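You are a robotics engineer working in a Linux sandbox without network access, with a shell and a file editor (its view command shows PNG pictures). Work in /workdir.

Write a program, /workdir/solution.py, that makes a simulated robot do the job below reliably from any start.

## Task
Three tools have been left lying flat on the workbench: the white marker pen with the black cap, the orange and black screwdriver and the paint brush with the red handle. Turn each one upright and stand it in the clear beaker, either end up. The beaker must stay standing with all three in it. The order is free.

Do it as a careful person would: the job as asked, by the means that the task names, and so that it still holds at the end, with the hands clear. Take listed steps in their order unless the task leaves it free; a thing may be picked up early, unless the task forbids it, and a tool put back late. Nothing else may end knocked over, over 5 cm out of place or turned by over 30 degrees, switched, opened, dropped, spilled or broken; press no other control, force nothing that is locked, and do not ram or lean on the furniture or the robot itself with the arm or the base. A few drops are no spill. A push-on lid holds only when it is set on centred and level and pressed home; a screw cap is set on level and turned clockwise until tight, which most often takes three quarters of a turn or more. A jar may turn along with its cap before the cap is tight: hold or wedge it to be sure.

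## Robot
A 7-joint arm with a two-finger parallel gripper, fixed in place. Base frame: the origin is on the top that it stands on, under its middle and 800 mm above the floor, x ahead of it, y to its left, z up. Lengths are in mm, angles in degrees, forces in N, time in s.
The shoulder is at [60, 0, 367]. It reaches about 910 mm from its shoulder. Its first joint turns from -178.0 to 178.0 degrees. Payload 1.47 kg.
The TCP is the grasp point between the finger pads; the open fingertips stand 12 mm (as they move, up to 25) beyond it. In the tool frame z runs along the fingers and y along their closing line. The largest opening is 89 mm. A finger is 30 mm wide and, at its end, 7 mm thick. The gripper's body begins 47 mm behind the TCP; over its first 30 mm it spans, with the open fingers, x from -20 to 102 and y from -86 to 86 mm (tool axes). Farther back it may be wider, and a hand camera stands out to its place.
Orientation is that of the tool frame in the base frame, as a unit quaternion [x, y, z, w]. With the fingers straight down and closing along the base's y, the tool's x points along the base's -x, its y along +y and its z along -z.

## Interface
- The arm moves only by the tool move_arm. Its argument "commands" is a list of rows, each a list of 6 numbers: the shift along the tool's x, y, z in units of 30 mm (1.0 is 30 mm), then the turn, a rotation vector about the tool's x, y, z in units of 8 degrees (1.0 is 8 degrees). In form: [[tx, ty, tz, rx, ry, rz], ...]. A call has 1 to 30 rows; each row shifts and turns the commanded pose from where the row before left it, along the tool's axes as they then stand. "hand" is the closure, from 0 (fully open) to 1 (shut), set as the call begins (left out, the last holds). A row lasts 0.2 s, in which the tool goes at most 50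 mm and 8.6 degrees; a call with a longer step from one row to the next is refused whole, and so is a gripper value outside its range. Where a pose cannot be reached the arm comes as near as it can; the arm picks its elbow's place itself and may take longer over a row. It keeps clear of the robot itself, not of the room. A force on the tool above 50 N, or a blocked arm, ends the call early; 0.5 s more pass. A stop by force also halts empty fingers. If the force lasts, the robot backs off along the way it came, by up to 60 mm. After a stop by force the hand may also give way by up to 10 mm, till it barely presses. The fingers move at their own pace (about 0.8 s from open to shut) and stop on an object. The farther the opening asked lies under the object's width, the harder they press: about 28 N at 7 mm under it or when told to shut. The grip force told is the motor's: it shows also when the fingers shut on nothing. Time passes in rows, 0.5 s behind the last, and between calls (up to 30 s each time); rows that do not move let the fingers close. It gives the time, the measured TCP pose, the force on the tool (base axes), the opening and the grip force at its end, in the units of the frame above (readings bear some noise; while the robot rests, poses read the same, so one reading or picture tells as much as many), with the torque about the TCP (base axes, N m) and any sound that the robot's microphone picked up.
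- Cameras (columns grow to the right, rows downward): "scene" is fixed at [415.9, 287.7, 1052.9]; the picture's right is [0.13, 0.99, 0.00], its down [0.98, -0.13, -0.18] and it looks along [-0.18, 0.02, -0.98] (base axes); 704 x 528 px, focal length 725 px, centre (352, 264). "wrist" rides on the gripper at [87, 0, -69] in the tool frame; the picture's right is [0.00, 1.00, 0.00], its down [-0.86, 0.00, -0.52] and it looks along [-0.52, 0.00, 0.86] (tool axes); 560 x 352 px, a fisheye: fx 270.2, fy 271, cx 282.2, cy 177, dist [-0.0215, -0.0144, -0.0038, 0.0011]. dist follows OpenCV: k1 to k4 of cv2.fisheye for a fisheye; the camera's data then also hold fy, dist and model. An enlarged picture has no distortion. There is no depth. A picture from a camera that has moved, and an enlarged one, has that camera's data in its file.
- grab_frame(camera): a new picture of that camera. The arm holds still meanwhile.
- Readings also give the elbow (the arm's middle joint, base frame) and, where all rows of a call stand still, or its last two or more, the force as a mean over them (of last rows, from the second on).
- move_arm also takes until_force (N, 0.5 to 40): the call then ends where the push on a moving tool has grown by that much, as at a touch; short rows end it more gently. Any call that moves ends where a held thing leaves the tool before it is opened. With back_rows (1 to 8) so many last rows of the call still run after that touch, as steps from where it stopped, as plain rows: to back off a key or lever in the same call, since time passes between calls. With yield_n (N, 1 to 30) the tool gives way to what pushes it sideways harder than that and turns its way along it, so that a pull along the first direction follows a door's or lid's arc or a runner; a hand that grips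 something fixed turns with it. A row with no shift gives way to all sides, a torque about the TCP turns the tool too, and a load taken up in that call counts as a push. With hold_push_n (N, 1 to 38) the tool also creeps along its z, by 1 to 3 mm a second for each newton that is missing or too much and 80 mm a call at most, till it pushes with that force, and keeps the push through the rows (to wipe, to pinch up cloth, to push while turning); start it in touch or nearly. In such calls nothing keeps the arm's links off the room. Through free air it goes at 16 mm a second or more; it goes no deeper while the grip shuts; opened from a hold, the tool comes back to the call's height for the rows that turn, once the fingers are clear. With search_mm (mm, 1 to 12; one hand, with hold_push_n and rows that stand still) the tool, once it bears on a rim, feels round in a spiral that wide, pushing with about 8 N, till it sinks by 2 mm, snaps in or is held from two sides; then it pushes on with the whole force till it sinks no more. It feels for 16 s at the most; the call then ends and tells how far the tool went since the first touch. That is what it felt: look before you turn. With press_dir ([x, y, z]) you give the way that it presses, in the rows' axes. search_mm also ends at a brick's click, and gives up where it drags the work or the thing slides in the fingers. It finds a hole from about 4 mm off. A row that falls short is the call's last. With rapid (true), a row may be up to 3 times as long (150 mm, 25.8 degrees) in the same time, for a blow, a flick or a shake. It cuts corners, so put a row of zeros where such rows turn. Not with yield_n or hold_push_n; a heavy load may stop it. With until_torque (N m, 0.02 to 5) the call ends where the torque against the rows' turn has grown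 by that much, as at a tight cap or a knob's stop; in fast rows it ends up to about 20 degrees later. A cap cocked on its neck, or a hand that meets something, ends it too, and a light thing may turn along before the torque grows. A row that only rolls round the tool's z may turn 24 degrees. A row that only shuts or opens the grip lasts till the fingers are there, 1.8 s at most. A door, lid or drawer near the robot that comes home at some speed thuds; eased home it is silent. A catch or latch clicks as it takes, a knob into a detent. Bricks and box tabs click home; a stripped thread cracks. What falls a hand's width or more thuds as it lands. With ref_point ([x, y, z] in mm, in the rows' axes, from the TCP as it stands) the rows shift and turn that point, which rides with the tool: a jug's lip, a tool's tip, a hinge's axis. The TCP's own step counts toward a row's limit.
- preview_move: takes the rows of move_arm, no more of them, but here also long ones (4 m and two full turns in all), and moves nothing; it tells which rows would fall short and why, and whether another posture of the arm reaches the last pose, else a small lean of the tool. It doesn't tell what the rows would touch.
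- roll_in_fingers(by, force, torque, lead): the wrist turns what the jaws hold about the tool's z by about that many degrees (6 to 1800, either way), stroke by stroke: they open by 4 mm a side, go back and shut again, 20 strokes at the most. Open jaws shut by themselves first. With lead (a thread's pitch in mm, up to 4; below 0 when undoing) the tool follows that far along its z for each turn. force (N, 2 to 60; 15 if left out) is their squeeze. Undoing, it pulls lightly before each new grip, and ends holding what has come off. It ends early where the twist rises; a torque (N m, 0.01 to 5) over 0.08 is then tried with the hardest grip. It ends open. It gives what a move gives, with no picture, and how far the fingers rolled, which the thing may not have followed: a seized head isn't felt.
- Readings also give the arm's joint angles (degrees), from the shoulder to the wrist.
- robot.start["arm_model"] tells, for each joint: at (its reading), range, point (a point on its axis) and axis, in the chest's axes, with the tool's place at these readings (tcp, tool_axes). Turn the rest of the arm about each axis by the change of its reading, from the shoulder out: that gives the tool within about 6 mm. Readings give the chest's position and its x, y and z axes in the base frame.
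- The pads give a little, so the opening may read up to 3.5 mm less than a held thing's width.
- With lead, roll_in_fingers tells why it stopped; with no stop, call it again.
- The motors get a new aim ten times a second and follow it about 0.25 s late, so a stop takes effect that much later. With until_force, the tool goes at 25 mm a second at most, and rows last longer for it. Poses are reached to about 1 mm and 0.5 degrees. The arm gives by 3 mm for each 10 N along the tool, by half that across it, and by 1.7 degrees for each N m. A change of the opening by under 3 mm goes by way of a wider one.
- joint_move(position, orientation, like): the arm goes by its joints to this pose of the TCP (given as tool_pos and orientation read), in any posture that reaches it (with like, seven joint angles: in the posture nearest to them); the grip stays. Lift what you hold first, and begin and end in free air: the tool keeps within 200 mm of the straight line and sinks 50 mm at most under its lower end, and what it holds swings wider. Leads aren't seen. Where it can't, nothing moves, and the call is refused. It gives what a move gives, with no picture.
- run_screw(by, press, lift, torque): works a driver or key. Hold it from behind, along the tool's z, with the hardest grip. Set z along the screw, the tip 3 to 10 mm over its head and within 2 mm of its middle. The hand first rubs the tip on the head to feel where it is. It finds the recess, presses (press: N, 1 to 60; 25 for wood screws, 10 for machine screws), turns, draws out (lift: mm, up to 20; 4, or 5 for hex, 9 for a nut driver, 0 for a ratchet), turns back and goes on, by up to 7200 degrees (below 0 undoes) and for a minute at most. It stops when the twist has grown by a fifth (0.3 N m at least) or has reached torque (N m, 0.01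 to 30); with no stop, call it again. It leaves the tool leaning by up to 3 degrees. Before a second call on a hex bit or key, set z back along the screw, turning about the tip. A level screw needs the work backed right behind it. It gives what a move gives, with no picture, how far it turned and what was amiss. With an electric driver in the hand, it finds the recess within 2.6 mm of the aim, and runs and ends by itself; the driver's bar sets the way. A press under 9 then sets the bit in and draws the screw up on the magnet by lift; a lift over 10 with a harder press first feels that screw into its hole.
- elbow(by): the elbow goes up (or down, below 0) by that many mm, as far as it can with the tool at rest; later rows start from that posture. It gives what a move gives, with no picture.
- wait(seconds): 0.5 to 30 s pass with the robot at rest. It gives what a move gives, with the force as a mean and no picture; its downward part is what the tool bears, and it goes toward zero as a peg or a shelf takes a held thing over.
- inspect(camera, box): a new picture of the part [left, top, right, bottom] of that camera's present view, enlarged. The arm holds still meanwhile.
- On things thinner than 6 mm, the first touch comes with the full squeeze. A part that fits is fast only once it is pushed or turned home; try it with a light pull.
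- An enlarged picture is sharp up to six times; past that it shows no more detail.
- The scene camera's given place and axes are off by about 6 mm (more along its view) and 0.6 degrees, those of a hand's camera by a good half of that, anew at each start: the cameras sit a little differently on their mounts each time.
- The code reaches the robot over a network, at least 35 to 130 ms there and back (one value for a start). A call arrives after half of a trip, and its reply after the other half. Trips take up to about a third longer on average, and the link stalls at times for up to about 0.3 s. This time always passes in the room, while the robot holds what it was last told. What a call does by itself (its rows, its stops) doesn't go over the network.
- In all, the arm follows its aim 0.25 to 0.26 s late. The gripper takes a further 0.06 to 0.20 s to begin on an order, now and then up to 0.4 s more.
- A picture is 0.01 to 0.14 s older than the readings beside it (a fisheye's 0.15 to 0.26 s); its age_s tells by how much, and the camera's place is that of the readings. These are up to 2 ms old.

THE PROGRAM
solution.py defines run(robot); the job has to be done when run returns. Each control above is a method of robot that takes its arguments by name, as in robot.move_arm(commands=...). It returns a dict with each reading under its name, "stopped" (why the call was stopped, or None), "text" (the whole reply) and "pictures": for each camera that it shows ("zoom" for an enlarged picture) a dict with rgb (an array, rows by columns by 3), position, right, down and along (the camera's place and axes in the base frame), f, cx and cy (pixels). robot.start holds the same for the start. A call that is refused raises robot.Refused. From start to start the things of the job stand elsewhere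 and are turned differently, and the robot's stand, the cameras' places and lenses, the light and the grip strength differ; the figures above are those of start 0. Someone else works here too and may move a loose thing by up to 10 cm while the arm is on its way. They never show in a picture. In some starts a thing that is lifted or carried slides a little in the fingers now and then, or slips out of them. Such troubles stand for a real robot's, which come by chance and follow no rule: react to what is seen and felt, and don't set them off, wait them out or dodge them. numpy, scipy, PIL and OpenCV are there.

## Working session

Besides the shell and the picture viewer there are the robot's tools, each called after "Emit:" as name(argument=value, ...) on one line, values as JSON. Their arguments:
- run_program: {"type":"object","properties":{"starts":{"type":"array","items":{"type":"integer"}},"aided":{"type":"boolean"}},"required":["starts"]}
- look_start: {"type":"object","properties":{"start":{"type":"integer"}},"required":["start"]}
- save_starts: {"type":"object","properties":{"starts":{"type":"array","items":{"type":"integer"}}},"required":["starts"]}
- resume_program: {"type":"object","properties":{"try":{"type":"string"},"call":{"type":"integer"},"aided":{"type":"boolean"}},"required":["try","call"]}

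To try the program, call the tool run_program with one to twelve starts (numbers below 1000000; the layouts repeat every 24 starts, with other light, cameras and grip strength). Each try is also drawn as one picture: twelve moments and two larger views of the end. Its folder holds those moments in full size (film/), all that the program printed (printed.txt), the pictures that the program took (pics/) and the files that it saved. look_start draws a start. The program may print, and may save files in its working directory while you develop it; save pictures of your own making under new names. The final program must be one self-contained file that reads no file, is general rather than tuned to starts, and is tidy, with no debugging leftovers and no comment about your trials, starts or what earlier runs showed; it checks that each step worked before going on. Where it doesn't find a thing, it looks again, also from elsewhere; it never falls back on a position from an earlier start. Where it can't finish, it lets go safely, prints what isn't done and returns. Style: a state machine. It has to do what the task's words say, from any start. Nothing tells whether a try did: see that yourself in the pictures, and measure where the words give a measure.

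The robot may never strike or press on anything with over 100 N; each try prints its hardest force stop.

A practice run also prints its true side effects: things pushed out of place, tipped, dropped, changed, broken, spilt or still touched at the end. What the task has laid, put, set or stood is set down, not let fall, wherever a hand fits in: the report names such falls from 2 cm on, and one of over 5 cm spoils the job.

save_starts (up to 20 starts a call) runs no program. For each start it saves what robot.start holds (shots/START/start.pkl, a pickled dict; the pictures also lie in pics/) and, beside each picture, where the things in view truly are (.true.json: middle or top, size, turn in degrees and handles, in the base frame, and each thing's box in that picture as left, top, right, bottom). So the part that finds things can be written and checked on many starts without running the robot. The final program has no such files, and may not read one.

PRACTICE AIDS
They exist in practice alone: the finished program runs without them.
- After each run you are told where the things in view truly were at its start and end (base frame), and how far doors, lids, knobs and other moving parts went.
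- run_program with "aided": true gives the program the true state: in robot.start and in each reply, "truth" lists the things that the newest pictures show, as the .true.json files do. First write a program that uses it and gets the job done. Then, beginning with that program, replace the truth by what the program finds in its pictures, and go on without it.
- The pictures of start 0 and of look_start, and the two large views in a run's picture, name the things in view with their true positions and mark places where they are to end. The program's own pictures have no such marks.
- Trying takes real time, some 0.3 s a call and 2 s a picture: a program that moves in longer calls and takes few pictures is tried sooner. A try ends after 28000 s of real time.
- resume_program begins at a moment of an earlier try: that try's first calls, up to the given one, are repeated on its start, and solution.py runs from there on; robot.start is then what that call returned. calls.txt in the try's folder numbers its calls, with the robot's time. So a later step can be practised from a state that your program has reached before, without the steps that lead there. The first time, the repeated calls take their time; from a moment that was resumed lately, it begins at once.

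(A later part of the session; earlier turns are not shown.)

```bash
cd /workdir && cat src/00_head.py src/10_vision.py
```

```text
"""Stand the screwdriver, the marker pen and the paint brush in the clear beaker.

Lengths are in mm and angles in degrees. A pose is a position and a 3x3 matrix of axes.
A tool's own frame has its origin at the foot (the end that goes down into the beaker),
x along the tool and y across its width, which is the line the fingers close on.
"""
from collections import Counter, namedtuple
from copy import copy
from itertools import cycle, product

import cv2
import numpy as np
from scipy import ndimage
from scipy.optimize import least_squares
from scipy.spatial.transform import Rotation, Slerp

UP = np.array([0.0, 0.0, 1.0])
RED, ORANGE, DARK, LIGHT, LINE = range(5)    # what marks an edge; LINE is a thin dark line

Pose = namedtuple("Pose", "p R")

# parts: (colour, rings); a ring is (distance from the foot, half width, half thickness).
# rest: heights of the foot and the top when it lies.  grip: where it is held to be stood up.
# balance: where it is held to be laid down elsewhere.  least_room: the gap that it needs all round in the beaker.
Tool = namedtuple("Tool", "name length rest grip balance least_room parts")

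SCREWDRIVER = Tool("screwdriver", 204.0, (18.3, 7.5), 132.0, (57.0, 87.0, 124.0, 32.0), -1.0, (
    (ORANGE, ((0, 7, 7), (1.2, 10.5, 10.3), (3.5, 13.6, 13.2), (8, 15.8, 15), (13, 16.3, 15.5), (18.3, 16.3, 15.5))),
    (DARK, ((18.3, 16.3, 15.5), (54, 16.2, 15.5), (67, 14.8, 14.3), (79, 12.4, 12.4))),
    (ORANGE, ((79, 12.4, 12.4), (87, 12.3, 12.3), (97, 13, 13), (101, 11.3, 11.3), (102.8, 8, 8))),
    (None, ((102.8, 2.9, 2.9), (187.5, 2.9, 2.9))),
    (DARK, ((187.5, 2.9, 2.9), (198, 2.9, 2.9), (204, 1, 1)))))
MARKER = Tool("marker pen", 134.5, (8.3, 8.3), 118.0, (72.0, 95.0, 40.0, 122.0, 12.0), 2.5, (
    (DARK, ((0, 5.5, 5.5), (1, 7.2, 7.2), (3, 8.3, 8.3), (44.6, 8.4, 8.4))),
    (LIGHT, ((44.6, 8, 8), (133, 7.8, 7.8), (134.5, 7, 7)))))
BRUSH = Tool("paint brush", 221.0, (8.5, 8.5), 147.0, (147.0, 79.0, 34.0), 0.5, (
    (RED, ((0, 3, 2), (2, 7, 4.3), (7, 11.8, 6.8), (16, 14.4, 8), (33, 15.5, 8.5), (56, 12.8, 8),
           (73, 10.2, 7), (83, 10, 7), (93, 12.3, 7), (111, 20.3, 7.5), (128.8, 24.5, 8))),
    (None, ((128.8, 25.3, 8.5), (165.5, 25.3, 8.5))),
    (DARK, ((165.5, 25.7, 7.5), (221, 26.7, 7)))))
TOOLS = (SCREWDRIVER, MARKER, BRUSH)    # in the order in which they go in

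RIM_RADIUS = 33.8    # middle of the dark bead round the beaker's mouth
RIM_HEIGHT = 93.5
RING_RADIUS = 24.6   # middle of the dark ring in its floor
RING_HEIGHT = 0.5
BORE_RADIUS = 30.8   # the room inside the beaker
FLOOR_HEIGHT = 3.5

PLATE_MIDDLE = np.array([0, 45, 87.5])    # the plate of the robot's stand, which juts out over the bench
PLATE_HALF = np.array([140, 175, 12.5])


# ---------------------------------------------------------------- geometry

def unit(v):
    v = np.asarray(v, float)
    return v / np.linalg.norm(v, axis=-1, keepdims=True)


def heading(angle):
    """The level unit vector(s) at this angle from the base's x."""
    a = np.radians(angle)
    return np.stack([np.cos(a), np.sin(a), np.zeros_like(a)], -1)


def bearing(v):
    return np.degrees(np.arctan2(v[..., 1], v[..., 0]))


def rotation(vector):
    return Rotation.from_rotvec(vector, degrees=True).as_matrix()


def angle_between(R0, R1):
    return np.degrees(Rotation.from_matrix(R0.T @ R1).magnitude())


def compose(a, b):
    return Pose(a.p + a.R @ b.p, a.R @ b.R)


def inverse(a):
    return Pose(-a.R.T @ a.p, a.R.T)


def stacked(poses):
    return Pose(np.array([pose.p for pose in poses]), np.array([pose.R for pose in poses]))


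def shifted(pose, by):
    return Pose(pose.p + by, pose.R)


def along(pose, distance):
    """The point on a tool's axis at this distance from its foot."""
    return pose.p + np.multiply.outer(distance, pose.R[:, 0])


def displacement(tool, a, b):
    """How far the tool's ends lie apart in two poses."""
    ends = np.array([0, tool.length])
    return np.linalg.norm(along(a, ends) - along(b, ends), axis=1).max()


def lying(tool, middle, angle):
    """A tool's pose on the bench, with its middle over this point and its top toward that angle."""
    x, y = unit(heading(angle) * tool.length + np.diff(tool.rest) * UP), heading(angle + 90)
    foot = np.array([middle[0], middle[1], np.mean(tool.rest)]) - x * tool.length / 2
    return Pose(foot, np.column_stack([x, y, np.cross(x, y)]))


def standing(foot, mouth, side):
    """A tool's pose(s) about the beaker's centre, with its axis through these points (x, y) of the floor
    and of the mouth, and its z toward the angle `side`, from where the hand holds it."""
    foot, mouth = np.insert(foot, 2, FLOOR_HEIGHT, -1), np.insert(mouth, 2, RIM_HEIGHT, -1)
    x = unit(mouth - foot)
    y = unit(np.cross(heading(side), x))
    return Pose(foot, np.stack([x, y, np.cross(x, y)], -1))


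def at_mouth(pose):
    """Where (x, y) a standing tool's axis passes the height of the rim."""
    return along(pose, (RIM_HEIGHT - pose.p[2]) / pose.R[2, 0])[:2]


def from_plate(points, axes=3):
    """How far points are from the stand's plate; with two axes, as seen from above."""
    return np.linalg.norm(np.maximum(np.abs(points - PLATE_MIDDLE) - PLATE_HALF, 0)[..., :axes], axis=-1)


def climb(merit, samples, scatter):
    """The best row that a random search finds from these. merit(rows, coarse) is called with coarse from 1 to 0."""
    random = np.random.default_rng(0)
    for coarse in (1, 0.6, 0.3, 0.15, 0):
        best = samples[np.argsort(-merit(samples, coarse))[:40]]
        samples = np.vstack([best, random.normal(np.repeat(best, 15, 0), scatter * coarse)])
    return best[0]


def half_width(tool, distance, thickness=False):
    rings = np.vstack([rings for _, rings in tool.parts])
    return np.interp(distance, rings[:, 0], rings[:, 2 if thickness else 1])


# ---------------------------------------------------------------- pictures

SURE, LIKELY = 0.62, 0.42    # qualities of a fit: a find anywhere, and a find near where the thing was expected
FAIR, FAINT = 0.3, 0.2       # enough to confirm the beaker's place: in plain view, and past a held tool
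PLAIN_LENGTH = 160.0         # of a held or standing tool, only this much from the foot up is looked at


class View:
    """A picture, its camera, and a map of how strongly each colour shows in it."""

    def __init__(self, picture, correction=None):
        self.picture = picture
        axes = np.column_stack([picture["right"], picture["down"], picture["along"]])
        self.nominal = Pose(np.array(picture["position"], float), axes)
        self.camera = self.nominal if correction is None else compose(self.nominal, correction)
        self.blockers = []    # sets of spheres (centres, radii) that hide what is behind them
        self.rgb = picture["rgb"].astype(np.float32)
        red, green, blue = cv2.GaussianBlur(self.rgb, (0, 0), 0.7).transpose(2, 0, 1)
        grey = (red + green + blue) / 3
        level = grey / max(np.percentile(grey, 85), 60)
        hue = (green - blue) / np.maximum(red - blue, 10)
        warmth = np.clip(((red - np.minimum(green, blue)) / (red + 25) - 0.14) / 0.3, 0, 1)
        orange = np.clip((hue - 0.22) / 0.1, 0, 1)
        self.maps = np.dstack([
            warmth * (1 - orange),
            warmth * orange * np.clip((0.72 - hue) / 0.1, 0, 1),
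            np.clip((0.6 - np.maximum(red, green) / np.maximum(grey, 1) * level) / 0.35, 0, 1),
            np.log(level + 0.1)]).astype(np.float32)

    def project(self, points, camera=None):
        camera, lens = camera or self.camera, self.picture
        x, y, z = np.moveaxis((points - camera.p) @ camera.R, -1, 0)
        if lens.get("model") == "fisheye":
            radius = np.hypot(x, y) + 1e-9
            off = np.minimum(np.arctan2(radius, z), 1.4)
            scale = off * (1 + sum(k * off ** (2 * i + 2) for i, k in enumerate(lens["dist"]))) / radius
        else:
            scale = 1 / np.maximum(z, 1e-3)
        return np.stack([lens["cx"] + lens["f"] * scale * x,
                         lens["cy"] + lens.get("fy", lens["f"]) * scale * y], -1) - 0.5

    def shows(self, pixels):
        height, width = self.rgb.shape[:2]
        return ((pixels >= 0) & (pixels <= [width - 1, height - 1])).all(-1)

    def behind(self, blockers):
        """The same view, with more things in the way."""
        view = copy(self)
        view.blockers = self.blockers + list(blockers)
        return view

    def sees_past_plate(self, points):
        """Which points are in the picture and not hidden by the stand's plate."""
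        seen, rays = self.shows(self.project(points)), self.camera.p - points
        for height in PLATE_MIDDLE[2] + PLATE_HALF[2] * np.array([-1, 0, 1]):
            share = np.clip((height - points[..., 2:]) / np.maximum(rays[..., 2:], 1), 0, 1)
            seen &= from_plate(points + share * rays) > 4
        return seen

    def sees(self, points):
        """Which points are in the picture and not hidden."""
        seen = self.sees_past_plate(points)
        distance = np.linalg.norm(points - self.camera.p, axis=1, keepdims=True)
        for centres, radii in self.blockers:
            offsets = centres - self.camera.p
            depth = (points - self.camera.p) @ offsets.T / distance
            seen &= ~(((offsets ** 2).sum(1) - depth ** 2 < radii ** 2) & (depth > 0) & (depth < distance)).any(1)
        return seen

    def silhouette(self, spheres, margin):
        """A mask of the picture's parts that these sets of spheres cover."""
        mask = np.zeros(self.rgb.shape[:2], np.uint8)
        for centres, radii in spheres:
            depth = np.maximum((centres - self.camera.p) @ self.camera.R[:, 2], radii)
            for pixel, size in zip(self.project(centres), (radii + margin) * self.picture["f"] / depth):
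                cv2.circle(mask, tuple(np.rint(pixel).astype(int).tolist()), int(size), 1, -1)
        return mask

    def sample(self, pixels, image=None):
        pixels = np.clip(pixels, -10, 5000).astype(np.float32)
        return cv2.remap(self.maps if image is None else image, pixels[..., 0], pixels[..., 1],
                         cv2.INTER_LINEAR, borderMode=cv2.BORDER_REPLICATE)

    def aim(self):
        """The point of the bench plane in the middle of the picture."""
        lens = self.picture
        height, width = self.rgb.shape[:2]
        ray = self.camera.R @ [width / 2 - lens["cx"], height / 2 - lens["cy"], lens["f"]]
        return self.camera.p - ray * self.camera.p[2] / min(ray[2], -1e-3)


def level_grid(middle, reach, step, height):
    offsets = np.arange(-reach, reach + step / 2, step)
    x, y = np.meshgrid(middle[0] + offsets, middle[1] + offsets, indexing="ij")
    return np.dstack([x, y, np.full_like(x, height)])


def peaks(score, spacing, count):
    """Indices of the highest local maxima."""
    tops = np.argwhere((score == ndimage.maximum_filter(score, spacing)) & (score > 0.02))
    return [tuple(i) for i in tops[np.argsort(-score[tuple(tops.T)])][:count]]


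def outline(tool, pose, eye):
    """Points, outward directions and colours of a tool's visible edges, in its own frame."""
    eye = pose.R.T @ (eye - pose.p)
    side = unit(np.cross([1.0, 0, 0], eye))
    angles = np.radians(np.arange(0, 360, 7.5))
    edges = []
    for colour, rings in tool.parts:
        if colour is None:
            continue
        rings = np.array(rings, float)
        first, last = rings[0, 0], rings[-1, 0]
        s = np.union1d(rings[:, 0], np.linspace(first, last, int((last - first) / 3) + 1))
        a, b = np.interp(s, rings[:, 0], rings[:, 1]), np.interp(s, rings[:, 0], rings[:, 2])
        skin = np.dstack(np.broadcast_arrays(s[:, None], np.outer(a, np.cos(angles)), np.outer(b, np.sin(angles))))
        rays = unit(skin - eye)
        across, slope = rays @ side, np.gradient(a, s)
        for i in np.flatnonzero((s > first + 2) & (s < last - 2) & (np.abs(slope) < 0.7)):
            for sign in (-1, 1):
                edges.append((skin[i, np.argmax(sign * across[i])], sign * side - [slope[i], 0, 0], colour))
        for ring, sign in ((0, -1), (-1, 1)):
            neighbour = half_width(tool, s[ring] + sign * 0.5)
            covered = 0 < s[ring] < tool.length - 2 and neighbour > 0.7 * a[ring]
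            if covered:
                usable = np.zeros(across.shape, bool)
                usable[ring] = skin[ring, :, 1:] @ eye[1:] > 0
            else:
                usable = np.repeat((np.abs(s - s[ring]) < 10)[:, None], len(angles), 1)
            span = np.abs(across[usable]).max()
            for share in np.linspace(-0.6, 0.6, 3 if a[ring] < 3 else 7):
                near = usable & (np.abs(across - share * span) < 0.1 * span)
                if near.any():
                    edges.append((skin[near][np.argmax(sign * rays[near][:, 0])], [sign, 0, 0], colour))
    points, normals, colours = zip(*edges)
    return np.array(points), unit(normals), np.array(colours)


def contrast(inner, middle, outer, colours):
    """How well samples across an edge fit its kind; 1 is a clear edge."""
    step = np.where(colours == LIGHT, np.abs(inner - outer) / 0.12, (inner - outer) / 0.6)
    return np.where(colours == LINE, (np.minimum(inner, outer) - middle) / 0.25, step)


def search_edges(view, points, normals, colours, reach):
    """Looks along each normal for its edge.

    Gives the pixels found, the normals in the picture (mm per pixel) and each edge's strength (0 to 1).
    """
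    pixels = view.project(points)
    per_mm = view.project(points + 0.1 * normals) * 10 - pixels * 10
    size = np.linalg.norm(per_mm, axis=1) + 1e-6
    step = max(0.15, 0.4 / np.median(size))
    span = int(round(max(1.2, 1.5 / np.median(size)) / step))
    count = int(reach / step) + 1
    offsets = np.arange(-count - 3 * span, count + 3 * span + 1) * step
    lines = view.sample(pixels[:, None] + offsets[:, None] * per_mm[:, None])
    profile = lines[np.arange(len(points)), :, np.minimum(colours, LIGHT)]
    profile = ndimage.gaussian_filter1d(profile, span * (0.7 if colours[0] == LINE else 0.5), axis=1)
    at = np.arange(3 * span, len(offsets) - 3 * span)
    apart = int(2.6 * span) if colours[0] == LINE else span
    response = contrast(profile[:, at - apart], profile[:, at], profile[:, at + apart], colours[:, None])
    best = np.argmax((response * (1 - 0.3 * (offsets[at] / (count * step)) ** 2))[:, 1:-1], 1) + 1
    before, peak, after = (response[np.arange(len(points)), best + by] for by in (-1, 0, 1))
    between = np.clip((after - before) / np.maximum(4 * peak - 2 * before - 2 * after, 1e-6), -1, 1)
    distance = offsets[at][best] + between * step
    return pixels + distance[:, None] * per_mm, per_mm / size[:, None] ** 2, np.clip(peak, 0, 1)


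def misfit(view, points, found, camera=None):
    """How far (mm) these points lie from the edges found for them."""
    pixels, normals, _ = found
    return ((view.project(points, camera) - pixels) * normals).sum(1)


def soften(errors, scale):
    """Residuals that make least squares give little weight to outliers."""
    return np.sign(errors) * np.sqrt(np.log1p((errors / scale) ** 2))


def fit_tool(views, tool, pose, spread, pivot=0.0, reaches=(8, 4, 2), upto=np.inf):
    """Moves the tool's model onto its edges in the pictures. Gives the pose and how well it fits (0 to 1).

    spread: the uncertainty of the first pose as shifts along and turns about the tool's axes (0: fixed),
    turning about the point `pivot` on its axis. Only edges nearer to the foot than `upto` count.
    """
    spread = np.array(spread, float)
    free = spread > 0
    centre = np.array([pivot, 0, 0])

    def moved(change):
        full = np.zeros(6)
        full[free] = change
        R = rotation(full[3:])
        return compose(pose, Pose(full[:3] + centre - R @ centre, R))

    def errors(change):
        now = moved(change)
        return np.concatenate([misfit(view, now.p + points @ now.R.T, found) for view, points, _, found in edges])

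    change = np.zeros(free.sum())
    for reach in reaches:
        now, edges = moved(change), []
        for view in views:
            points, normals, colours = outline(tool, now, view.camera.p)
            keep = (points[:, 0] < upto) & view.sees(now.p + points @ now.R.T)
            if keep.sum() >= 10:
                points, normals, colours = points[keep], normals[keep], colours[keep]
                edges.append((view, points, colours,
                              search_edges(view, now.p + points @ now.R.T, normals @ now.R.T, colours, reach)))
        if not edges:
            return pose, 0.0
        strength = np.concatenate([found[2] for *_, found in edges])
        change = least_squares(lambda c: np.r_[strength * soften(errors(c), reach / 3), c / spread[free]],
                               change, max_nfev=12).x
    colours = np.concatenate([colours for _, _, colours, _ in edges])
    good = strength * (np.abs(errors(change)) < 1.8)
    return moved(change), float(np.mean([good[colours == c].mean() ** 0.5 for c in set(colours)]) ** 2)


def fit_lying(view, tool, guess, reaches):
    """As fit_tool, for a tool on the bench, where a light part must also stand out from its own shadow."""
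    pose, quality = fit_tool([view], tool, guess, (20, 20, 0, 0, 0, 15), tool.length / 2, reaches)
    for rings in (rings for colour, rings in tool.parts if colour == LIGHT):
        axis = along(pose, np.linspace(rings[0][0] + 5, rings[-1][0] - 5, 20))
        lines = axis + np.outer([-10, 0, 10], pose.R[:, 1])[:, None]
        left, middle, right = view.sample(view.project(lines))[..., LIGHT]
        quality *= min(0.4 + np.mean(middle > np.maximum(left, right) + 0.03), 1)
    return pose, quality


def find_lying(view, tool, middle, reach):
    """Likely poses of a tool lying within reach of a point, best first, each with its quality."""
    step = 2.5
    grid = level_grid(middle, reach + tool.length / 2, step, tool.rest[0])
    maps = view.sample(view.project(grid)) * view.sees_past_plate(grid)[..., None]
    cells = level_grid((0, 0), step * np.ceil(tool.length / 2 / step + 4), step, 0)
    colours = {colour for colour, _ in tool.parts} - {None, LIGHT}
    best, turned = np.zeros(grid.shape[:2], np.float32), np.zeros(grid.shape[:2])
    for angle in range(0, 360, 6):
        s, off = cells @ heading(angle) + tool.length / 2, np.abs(cells @ heading(angle + 90))
        body = off < half_width(tool, s)
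        scores = []
        for colour in colours:
            inside = body & np.any([(s > r[0][0]) & (s < r[-1][0]) for c, r in tool.parts if c == colour], 0)
            around = ndimage.binary_dilation(inside, iterations=3) & ~inside
            scores.append(cv2.filter2D(maps[..., colour], -1, inside / inside.sum() - around / around.sum()))
        score = np.min(scores, 0)
        turned[score > best], best = angle, np.maximum(best, score)
    found = []
    for index in peaks(best, 9, 12 if len(colours) == 1 else 4):
        if best[index] < 0.2:
            break
        start = lying(tool, grid[index], turned[index])
        guesses = [start]
        if len(colours) == 1:
            cap = along(start, 22.0)
            guesses = [lying(tool, cap + heading(turned[index] + by) * (tool.length / 2 - 22), turned[index] + by)
                       for by in (-6, 0, 6, 174, 180, 186)]
        found.append(max((fit_lying(view, tool, guess, (6, 3)) for guess in guesses), key=lambda fit: fit[1]))
    return sorted(found, key=lambda fit: -fit[1])


def beaker_edges(view, centre, reach):
    """The visible points of the beaker's rim and floor ring, about its centre, and the lines found near them."""
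    angles = np.r_[np.arange(0, 360, 4.0), np.arange(0, 360, 6.0)]
    on_rim = (np.arange(len(angles)) < 90)[:, None]
    points = np.where(on_rim, RIM_RADIUS * heading(angles) + RIM_HEIGHT * UP,
                      RING_RADIUS * heading(angles) + RING_HEIGHT * UP)
    seen = view.sees(centre + points)
    if seen.sum() < 30:
        return None
    points = points[seen]
    normals = unit(np.cross(heading(angles[seen] + 90), centre + points - view.camera.p))
    return points, search_edges(view, centre + points, normals, np.full(len(points), LINE), reach)


def fit_beaker(views, centre, reaches=(6, 3, 2), contents=()):
    """Moves the beaker's model onto its dark rings in the pictures. Gives its centre and how well it fits.

    contents: sets of spheres, about the beaker's centre, that hide parts of it.
    """
    def errors(place):
        return np.concatenate([misfit(view, np.r_[place, 0] + points, found) for view, (points, found) in edges])

    views = [view.behind((centre + points, radii) for points, radii in contents) for view in views]
    for reach in reaches:
        edges = [(view, seen) for view in views if (seen := beaker_edges(view, centre, reach))]
        if not edges:
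            return centre, 0.0
        strength = np.concatenate([found[2] for _, (_, found) in edges])
        centre = np.r_[least_squares(lambda c: strength * soften(errors(c), reach / 3), centre[:2], max_nfev=12).x, 0]
    return centre, float(strength @ (np.abs(errors(centre[:2])) < 1.5) / max(len(strength), 70))


def find_beaker(view, middle, reach, contents=()):
    """Likely centres of the beaker within reach of a point, best first, each with its quality."""
    step = 1.25
    light = cv2.GaussianBlur(view.maps[..., LIGHT], (0, 0), 0.6)
    radius = np.linalg.norm(level_grid((0, 0), 45, step, 0), axis=2)
    score = 0
    for ring, height, weight in ((RIM_RADIUS, RIM_HEIGHT, 0.65), (RING_RADIUS, RING_HEIGHT, 0.35)):
        grid = level_grid(middle, reach + 40, step, height)
        pixels = view.project(grid)
        lines = cv2.morphologyEx(view.sample(pixels, light), cv2.MORPH_BLACKHAT,
                                 cv2.getStructuringElement(cv2.MORPH_ELLIPSE, (7, 7)))
        lines = np.clip(lines / 0.3, 0, 1) * view.shows(pixels).astype(np.float32)
        off = np.abs(radius - ring)
        on, beside = off < 1.3, (off > 3) & (off < 7)
        score += weight * cv2.filter2D(lines, -1, on / on.sum() - beside / beside.sum())
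    fits = [fit_beaker([view], grid[index] * [1, 1, 0], (3, 2), contents) for index in peaks(score, 15, 5)]
    return sorted(fits, key=lambda fit: -fit[1])


def likeness(views, tool, typical, poses, depth):
    """For many poses near a typical one: how well the tool's outline shows, probing `depth` to each side of it."""
    scores = []
    for view in views:
        points, normals, colours = outline(tool, typical, view.camera.p)
        keep = (points[:, 0] < PLAIN_LENGTH) & view.sees(typical.p + points @ typical.R.T)
        points, normals, colours = points[keep], normals[keep], colours[keep]
        if not keep.any():
            continue
        inner, outer = (view.sample(view.project(poses.p[:, None] + probes @ poses.R.transpose(0, 2, 1)))
                        [:, np.arange(len(points)), colours]
                        for probes in (points - depth * normals, points + depth * normals))
        score = np.clip(contrast(inner, inner, outer, colours) * np.where(colours == LIGHT, 0.4, 1), -0.3, 1)
        scores.append(score * np.where(np.abs(normals[:, 0]) > 0.9, 1.5, 0.8))
    return np.hstack(scores).mean(1) if scores else np.zeros(len(poses.p))


def find_held(view, tool, gripped, last, pinch):
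    """The pose and quality of a tool in the fingers.

    It was `gripped` at the distance `pinch` from its foot and seen `last`; it may have slid and swung since.
    """
    def poses(moves):
        R = rotation(np.insert(moves[:, 1:], 0, 0, 1))
        p = np.outer(pinch + moves[:, 0], [1, 0, 0]) - pinch * R[:, :, 0]
        return Pose(gripped.p + p @ gripped.R.T, gripped.R @ R)

    def merit(moves, coarse):
        change = np.abs(moves - known) @ [0.004, 0.004, 0.01]
        return likeness([view], tool, last, poses(moves), 1 + 2.5 * coarse) - np.minimum(change, 0.05 + change / 4)

    since = compose(inverse(gripped), last)
    known = np.r_[along(since, pinch)[0] - pinch, Rotation.from_matrix(since.R).as_rotvec(degrees=True)[1:]]
    random = np.random.default_rng(0)
    moves = np.vstack([random.normal(known, 1, (200, 3)), random.uniform((-25, -45, -3), (25, 15, 3), (3000, 3))])
    guess = poses(climb(merit, moves, np.array([1.5, 1.2, 0.5]))[None])
    return fit_tool([view], tool, Pose(guess.p[0], guess.R[0]), (3, 0.7, 0, 0, 2, 1), pinch, (3, 2), PLAIN_LENGTH)


def find_standing(views, tool, beaker, expected):
    """A tool's pose about the centre of the beaker that it stands in, and its quality."""
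    def poses(lines):
        return shifted(standing(lines[..., :2], lines[..., 2:], bearing(expected.R[:, 2])), beaker)

    def merit(lines, coarse):
        inside = (np.linalg.norm(lines.reshape(-1, 2, 2), axis=2) < wall).all(1)
        score = likeness(views, tool, poses(np.zeros(4)), poses(lines), 1.5 + 2 * coarse)
        return score + inside - np.linalg.norm(lines - known, axis=1) / 400

    wall = BORE_RADIUS + 2 - half_width(tool, np.array([8.0, RIM_HEIGHT - 10]), thickness=True)
    known = np.r_[expected.p[:2], at_mouth(expected)]
    random = np.random.default_rng(0)
    lines = np.vstack([random.normal(known, 3, (300, 4)), random.uniform(-1, 1, (3000, 4)) * np.repeat(wall, 2)])
    pose, quality = fit_tool(views, tool, poses(climb(merit, lines, 2.5)), (1.5, 2, 2, 25 * (tool is BRUSH), 2, 2),
                             50.0, (3, 2), PLAIN_LENGTH)
    return shifted(pose, -beaker), quality
```

```bash
cd /workdir && cat src/15_eyes.py src/20_bench.py src/30_arm.py
```

```text
class Eyes:
    """The two cameras, each with the correction that has been found for its mounting."""

    def __init__(self, robot):
        self.robot = robot
        self.scene_shift = np.zeros(3)
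        self.wrist_correction = None

    def scene(self):
        view = View(self.robot.grab_frame(camera="scene")["pictures"]["scene"])
        view.camera = shifted(view.camera, self.scene_shift)
        return view

    def wrist(self, size):
        """The middle of the wrist camera's view, `size` pixels square, enlarged."""
        box = [280 - size // 2, 175 - size // 2, 280 + size // 2, 175 + size // 2]
        return View(self.robot.inspect(camera="wrist", box=box)["pictures"]["zoom"], self.wrist_correction)

    def calibrate(self, views, centres):
        """Finds the wrist camera's mounting from views of the beaker. Gives the beaker's centre, or None."""
        def mounting(x):
            return Pose(x[2:5], rotation(x[5:]))

        def errors(x):
            return np.concatenate([misfit(view, np.r_[x[:2], 0] + points, found, compose(view.nominal, mounting(x)))
                                   for view, (points, found) in zip(views, edges)])

        x, spread = np.r_[np.mean(centres, 0)[:2], np.zeros(6)], np.array([3, 3, 5, 0.25, 0.25, 0.25])
        for reach, scale in ((3, 4), (3, 1), (2, 0.6)):
            edges = [beaker_edges(view, centre, reach) for view, centre in zip(views, centres)]
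            if None in edges:
                return None
            weight = np.concatenate([found[2] for _, found in edges]) ** 2
            x = least_squares(lambda x: np.r_[weight * soften(errors(x), scale), x[2:] / spread], x).x
            centres = [np.r_[x[:2], 0]] * len(views)
            for view in views:
                view.camera = compose(view.nominal, mounting(x))
        if np.abs(x[2:] / spread).max() > 4.5 or np.average(np.abs(errors(x)) < 1, weights=weight) < 0.7:
            return None
        self.wrist_correction = mounting(x)
        return centres[0]


class BenchMap:
    """Where the bench is bare and where other things stand on it, as seen in one picture.

    `known` are sets of spheres that cover the job's own things; these count as bare bench.
    """
    STEP = 3.0
    CLUTTER_HEIGHT = 62.0

    def __init__(self, view, known):
        self.grid = level_grid((100, 0), 900, self.STEP, 0.0)
        self.origin = self.grid[0, 0, :2]
        pixels = view.project(self.grid)
        seen = view.sees_past_plate(self.grid) & (view.sample(pixels, view.silhouette(view.blockers, 0)) == 0)
        colour = np.log(view.sample(pixels, cv2.GaussianBlur(view.rgb, (0, 0), 1.0)) + 15)
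        slope = np.hypot(ndimage.sobel(colour, 0), ndimage.sobel(colour, 1)).max(2) / 32
        smooth = ndimage.binary_opening((slope < 0.025) & seen)

        covered = (view.sample(pixels, view.silhouette(known, 12)) > 0) & seen
        border = ndimage.binary_dilation(covered, iterations=4) & smooth & ~covered

        regions, count = ndimage.label(smooth & ~covered)
        labels = np.arange(count + 1)
        light = colour.mean(2)
        level = np.percentile(light[border], 60) if border.any() else np.inf
        beside = np.bincount(regions[border & (light > level - 0.3)], minlength=count + 1)
        bright = ndimage.mean(light, regions, labels) > level - 0.35
        bench = ((beside > 15) & bright & (labels > 0))[regions]
        floor = ((np.bincount(regions.ravel()) * self.STEP ** 2 > 60000) & ~bright & (labels > 0))[regions]
        floor = ndimage.binary_closing(floor, iterations=8) & ~bench
        nearest = ndimage.distance_transform_edt(~(bench | floor), return_distances=False, return_indices=True)
        bare = bench | covered & bench[tuple(nearest)]
        self.bare = bare | ndimage.binary_fill_holes(bare) & (light > level - 0.35) & ~ndimage.binary_opening(
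            ~bare, iterations=4)
        strange = (colour.min(2) < level - 0.7) & seen & ~(self.bare | floor | covered)
        self.clutter = ndimage.binary_opening(strange, iterations=2)
        self.room = ndimage.distance_transform_edt(self.bare) * self.STEP
        top = np.zeros(seen.shape, np.uint8)
        solid = cv2.findNonZero(np.uint8(ndimage.binary_opening(self.bare, iterations=5)))
        if solid is not None:
            cv2.fillConvexPoly(top, cv2.convexHull(solid), 1)
        self.inland = (ndimage.distance_transform_edt(top) - ndimage.distance_transform_edt(top == 0)) * self.STEP
        self.to_clutter = ndimage.distance_transform_edt(~self.clutter) * self.STEP

    def look_up(self, field, points):
        cells = np.clip(np.rint((points[..., :2] - self.origin) / self.STEP).astype(int), 0, len(field) - 1)
        return field[cells[..., 0], cells[..., 1]]


def tool_balls(tool, pose):
    """A row of spheres that covers a tool: centres and radii."""
    s = np.linspace(8, tool.length - 6, int(tool.length / 16))
    return along(pose, s), half_width(tool, s) + 1


def beaker_balls(centre):
    heights = np.linspace(0, RIM_HEIGHT, 6)
    return centre + np.outer(heights, UP), np.full(len(heights), RIM_RADIUS + 4)


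# ---------------------------------------------------------------- the arm

CAMERA = np.array([87.0, 0.0, -69.0])    # the wrist camera's place in the hand's frame
CAMERA_LEAN = 31.0                       # the hand's lean at which that camera looks straight down
FULL_OPENING = 89.0


def finger_reach(opening):
    """How far the fingertips stand beyond the TCP."""
    return float(np.interp(opening, (0, 22, 44, 67, 89), (25.4, 25.3, 23.7, 19.5, 12.0)))


def hand_axes(direction, lean):
    """Fingers down, closing across `direction`, the wrist leaning that way and the camera on the other side."""
    sin, cos = np.sin(np.radians(lean)), np.cos(np.radians(lean))
    x, z = sin * UP - cos * direction, -cos * UP - sin * direction
    return np.column_stack([x, np.cross(z, x), z])


def hand_balls(opening):
    """Spheres (x, y, z, radius) that cover the hand, its camera and the last link."""
    half = opening / 2
    middle = [(*CAMERA, 24), (70, 0, -95, 12), (50, 0, -120, 12), (0, 0, -65, 24), (0, 0, -125, 42),
              (0, 0, -165, 45), (0, 0, -205, 48), (0, 0, -247, 52), (0, 0, -275, 48)]
    side = np.array([(0, 35, -65, 24), (0, 25, -95, 32), (0, half / 2 + 42, -45, 20), (0, half + 14, -25, 17),
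                     (0, half + 5, -3, 12), (8, half + 3, 16, 6), (-8, half + 3, 16, 6)])
    return np.vstack([middle, side, side * [1, -1, 1, 1]])


def hand_in_view(hand, opening):
    """The spheres (centres, radii) of the gripper that the wrist camera has before it."""
    balls = hand_balls(opening)
    balls = balls[(balls[:, 2] > -70) & (balls[:, 0] < 20)]
    return hand.p + balls[:, :3] @ hand.R.T, balls[:, 3]


class Kinematics:
    """Forward and inverse kinematics for many postures at once, with the elbow kept up."""
    LOW = np.array([-165, -90, -175, 10, -130, 10, -170])
    HIGH = np.array([165, 100, 175, 175, 130, 165, 170])

    def __init__(self, start):
        model, chest = start["arm_model"], np.array(start["chest position"], float)
        self.at = np.array(model["at"], float)
        self.axes = unit(model["axis"])
        self.points = np.array(model["point"], float) + chest
        self.tcp = Pose(np.array(model["tcp"], float) + chest, np.array(model["tool_axes"], float).T)
        self.shoulder = self.points[0] * [1, 1, 0]

    def forward(self, q):
        """The hand's poses, and a point on each joint's axis and that axis."""
        R, shift = np.tile(np.eye(3), (len(q), 1, 1)), np.zeros((len(q), 3))
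        points, axes = [], []
        for point, axis, change in zip(self.points, self.axes, (q - self.at).T):
            points.append(R @ point + shift)
            axes.append(R @ axis)
            R = R @ rotation(np.outer(change, axis))
            shift = points[-1] - R @ point
        return Pose(R @ self.tcp.p + shift, R @ self.tcp.R), np.stack(points, 1), np.stack(axes, 1)

    def solve(self, poses, near=None):
        """Postures for these poses, and how many degrees each stays inside the easy range (below 0: not)."""
        p, R = poses
        if near is None:
            q = np.tile([0.0, 10, 0, 100, 0, 80, 0], (len(p), 1))
            q[:, 0] = bearing(p - 250 * R[:, :, 2] - self.shoulder)
            twist = self.forward(q)[0].R.transpose(0, 2, 1) @ R
            q[:, 6] = np.degrees(np.arctan2(twist[:, 1, 0] - twist[:, 0, 1], twist[:, 0, 0] + twist[:, 1, 1]))
        else:
            q = near.copy()
        free = [0, 1, 3, 4, 5, 6]
        for _ in range(22 if near is None else 7):
            hand, points, axes = self.forward(q)
            error = np.hstack([(p - hand.p) / 300, Rotation.from_matrix(R @ hand.R.transpose(0, 2, 1)).as_rotvec()])
            J = np.concatenate([np.cross(axes, hand.p[:, None] - points) / 300, axes], 2)[:, free]
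            step = np.linalg.solve(J @ J.transpose(0, 2, 1) + 1e-3 * np.eye(6), J @ error[..., None])[..., 0]
            q[:, free] += np.degrees(step / np.maximum(1, np.abs(step).max(1, keepdims=True) / 0.4))
        q = (q + 180) % 360 - 180 if near is None else q
        margin = np.minimum(q - self.LOW, self.HIGH - q).min(1)
        return q, np.where(np.linalg.norm(error, axis=1) < 0.002, margin, -180)

    def posture(self, pose):
        """As solve, for a single pose."""
        (q,), (margin,) = self.solve(stacked([pose]))
        return q, margin

    def body(self, q):
        """Spheres (centres, radii) that cover the whole arm in one posture."""
        hand, (points,), (axes,) = self.forward(q[None])
        shoulder, elbow, wrist, flange = points[[1, 3, 4, 6]]
        aside = -70 * axes[5]    # the forearm bends that way
        links = ((self.shoulder, shoulder, 65), (shoulder, elbow, 95), (elbow, wrist, 60),
                 (elbow + aside, wrist + aside, 50), (wrist - aside / 2, flange, 70), (flange, hand.p[0], 65))
        return (np.vstack([np.linspace(start, end, 7) for start, end, _ in links]),
                np.repeat([radius for *_, radius in links], 7))


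class Surroundings:
    """What the arm must keep clear of: its own stand, the bench, the clutter on it and the job's things."""
    POSTS = ((60, 0, 72, 430), (-95, 175, 35, 1500))    # x, y, radius, top: the arm's foot and the camera's pole

    def __init__(self, kinematics, bench=None, beaker=None, things=()):
        self.kinematics, self.bench, self.things = kinematics, bench, list(things)
        self.posts = self.POSTS + (() if beaker is None else ((*beaker[:2], RIM_RADIUS + 4, RIM_HEIGHT + 2),))

    def balls(self, q, opening, load=None):
        """Centres and radii of spheres that cover the hand, the forearm and the load, for each posture."""
        hand, points, axes = self.kinematics.forward(q)
        riding = hand_balls(opening) if load is None else np.vstack([hand_balls(opening), np.column_stack(load)])
        wrist, forearm, pin = points[:, 5], axes[:, 4], axes[:, 5]
        arm = np.stack([wrist, wrist + 65 * pin, wrist - 65 * pin, wrist - 100 * forearm, wrist - 200 * forearm], 1)
        centres = hand.p[:, None] + riding[:, :3] @ hand.R.transpose(0, 2, 1)
        return np.concatenate([centres, arm], 1), np.r_[riding[:, 3], 55, 50, 50, 60, 60]

    def gaps(self, centres, radii):
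        """Each sphere's gap to the nearest thing, the bench apart."""
        x, y, z = np.moveaxis(centres, -1, 0)
        gaps = [from_plate(centres)]
        gaps += [np.hypot(np.maximum(np.hypot(x - px, y - py) - radius, 0), np.maximum(z - top, 0))
                 for px, py, radius, top in self.posts]
        gaps += [(np.linalg.norm(centres[..., None, :] - points, axis=-1) - sizes).min(-1)
                 for points, sizes in self.things]
        if self.bench is not None:
            gaps.append(np.hypot(self.bench.look_up(self.bench.to_clutter, centres),
                                 np.maximum(z - self.bench.CLUTTER_HEIGHT, 0)))
        return np.min(gaps, 0) - radii

    def clearance(self, q, opening, load=None, on_bench=False):
        """The least gap for each posture. With on_bench, the fingers and the load may touch the bench."""
        centres, radii = self.balls(q, opening, load)
        gaps = self.gaps(centres, radii)
        return (gaps if on_bench else np.minimum(gaps, centres[..., 2] - radii)).min(1)

    def has_room(self, tool, pose):
        """Whether a tool could lie there, clear of everything and well on the bench."""
        inland = self.bench.look_up(self.bench.inland, along(pose, tool.length / 2))
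        return inland > 20 and self.gaps(*tool_balls(tool, pose)).min() > 5

    def rate(self, plans, opening, load=None, on_bench=False):
        """For lists of poses that are run through in turn: the least joint margin and the least gap of each."""
        q, margin = self.kinematics.solve(stacked([pose for plan in plans for pose in plan]))
        gap = self.clearance(q, opening, load, on_bench)
        jump = np.abs(np.diff(q.reshape(len(plans), -1, 7), axis=1)).max((1, 2), initial=0)
        return np.where(jump < 90, margin.reshape(len(plans), -1).min(1), -180), gap.reshape(len(plans), -1).min(1)

    def allows(self, pose):
        """Whether the empty hand can easily be there."""
        (margin,), (gap,) = self.rate([[pose]], FULL_OPENING)
        return margin > 0 and gap > 10

    def route(self, start, goal, opening, load=None):
        """The hand's poses on a clear way between two postures, or None. A load is kept low and over the bench.

        The hand turns as it does when the joints move evenly. It rises at either end and on the way as needed.
        """
        count = int(np.abs(goal - start).max() / 3) + 3
        share = np.pad(np.linspace(0, 1, count), 4, "edge")
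        rise = np.pad(np.ones(count), 4, "linear_ramp")
        even = start + np.outer(share, goal - start)
        p, R = self.kinematics.forward(even)[0]
        straight = p[0] + np.outer(share, p[-1] - p[0])
        lifts = np.array([rise * (first + (last - first) * share) + middle * np.sin(np.pi * share)
                          for first, last, middle in product((0, 40, 90, 170), (0, 40, 120), (0, 50, 130))])
        ways = np.vstack([base + lifts[..., None] * UP for base in (p, straight)])
        q, margin = self.kinematics.solve(Pose(ways.reshape(-1, 3), np.tile(R, (len(ways), 1, 1))),
                                          np.tile(even, (len(ways), 1)))
        gap = self.clearance(q, opening, load).reshape(len(ways), -1)
        q, margin = q.reshape(len(ways), -1, 7), margin.reshape(len(ways), -1).min(1)

        def needed(most, slope):
            """So much room is asked for, but less near an end that is itself close to something."""
            return np.minimum(most, np.minimum(*(gap[0, end] - 4 + slope * np.abs(q - even[end]).max(2)
                                                 for end in (0, -1))))

        cost = 10 * np.maximum(needed(28, 0.7) - gap, 0).max(1) + np.tile(lifts.mean(1), 2) + 4 * np.maximum(-margin, 0)
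        if load is None:
            cost[len(lifts):] += 20
        else:
            inland = self.bench.look_up(self.bench.inland, ways + R @ load[0].mean(0))
            cost += ways[..., 2].mean(1) / 2 + 2 * np.maximum(70 - inland, 0).mean(1)
        usable = ((gap > needed(4, 0.2)).all(1) & (margin > min(margin[0], 0) - 4)
                  & (np.abs(np.diff(q, axis=1)).max((1, 2)) < 20))
        if not usable.any():
            return None
        return [Pose(*pose) for pose in zip(ways[np.argmin(np.where(usable, cost, np.inf))], R)]


class Blocked(Exception):
    """The arm did not get where it was sent."""


class Dropped(Exception):
    """The tool has left the fingers."""


class Arm:
    """The robot's calls, in terms of poses in the base frame."""

    def __init__(self, robot):
        self.robot, self.reading = robot, robot.start
        self.kinematics = Kinematics(robot.start)
        self.least_width = None    # while a tool is held: the opening under which it is gone

    @property
    def pose(self):
        return Pose(np.array(self.reading["tool_pos"], float),
                    Rotation.from_quat(self.reading["orientation"]).as_matrix())

    @property
    def posture(self):
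        return np.array(self.reading["joint angles"], float)

    @property
    def opening(self):
        return self.reading["gripper_width"]

    def _take(self, reading):
        self.reading = reading
        stopped = reading.get("stopped")
        if self.least_width is not None and (self.opening < self.least_width or "left the tool" in (stopped or "")):
            self.least_width = None
            raise Dropped
        return stopped

    def _rows(self, poses, step, turn):
        """Rows through these poses, in steps of about equal size."""
        p, R = stacked([self.pose, *poses])
        R = Rotation.from_matrix(R)
        effort = np.maximum(np.linalg.norm(np.diff(p, axis=0), axis=1) / step,
                            np.degrees((R[:-1].inv() * R[1:]).magnitude()) / turn)
        clock = np.r_[0, np.cumsum(effort + 1e-6)]
        ticks = np.linspace(0, clock[-1], int(clock[-1]) + 2)
        p, R = np.column_stack([np.interp(ticks, clock, c) for c in p.T]), Slerp(clock, R)(ticks)
        return np.hstack([R[:-1].inv().apply(np.diff(p, axis=0)) / 30,
                          (R[:-1].inv() * R[1:]).as_rotvec(degrees=True) / 8]).tolist()

    def follow(self, poses, step=35.0, turn=7.0, opening=None, touch=None):
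        """Runs through the poses. With `touch` (N) it may end early at a touch, and tells whether it did."""
        options = {} if opening is None else {"hand": float(np.clip(1 - opening / FULL_OPENING, 0, 1))}
        if touch is not None:
            options["until_force"] = touch
        rows = self._rows(poses, step, turn)
        for first in range(0, len(rows), 30):
            stopped = self._take(self.robot.move_arm(commands=rows[first:first + 30], **options))
            if stopped and touch is not None:
                return True
            if stopped:
                raise Blocked(stopped)
        if np.linalg.norm(self.pose.p - poses[-1].p) > 12 or angle_between(self.pose.R, poses[-1].R) > 4:
            raise Blocked("the arm fell short")
        return False

    def settle(self, pose):
        """Takes out what error a move has left."""
        for _ in range(3):
            if np.linalg.norm(self.pose.p - pose.p) < 0.6 and angle_between(self.pose.R, pose.R) < 0.3:
                return
            self.follow([pose], 10, 3)

    def travel(self, goal, surroundings, opening=None, load=None, step=45.0, turn=8.0):
        """Goes to a pose in free air by a clear way."""
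        there, margin = self.kinematics.posture(goal)
        if margin < -4:
            raise Blocked("out of reach")
        here = self.kinematics.solve(stacked([self.pose]), self.posture[None])[0][0]
        way = surroundings.route(here, there, max(self.opening, opening or 0), load)
        if way is None:
            raise Blocked("no clear way")
        self.follow(way + [goal], step, turn, opening)
        if np.abs(self.posture - there).max() > 25 and load is None:
            self.swing(goal, there)

    def swing(self, goal, posture):
        """Goes by the joints, which also puts the elbow where it is wanted."""
        stopped = self._take(self.robot.joint_move(
            position=goal.p.tolist(), orientation=Rotation.from_matrix(goal.R).as_quat().tolist(),
            like=posture.tolist()))
        if stopped:
            raise Blocked(stopped)

    def rest(self):
        self._take(self.robot.wait(seconds=0.5))

    def set_fingers(self, opening):
        self.least_width = None
        self.follow([self.pose], opening=opening)
```

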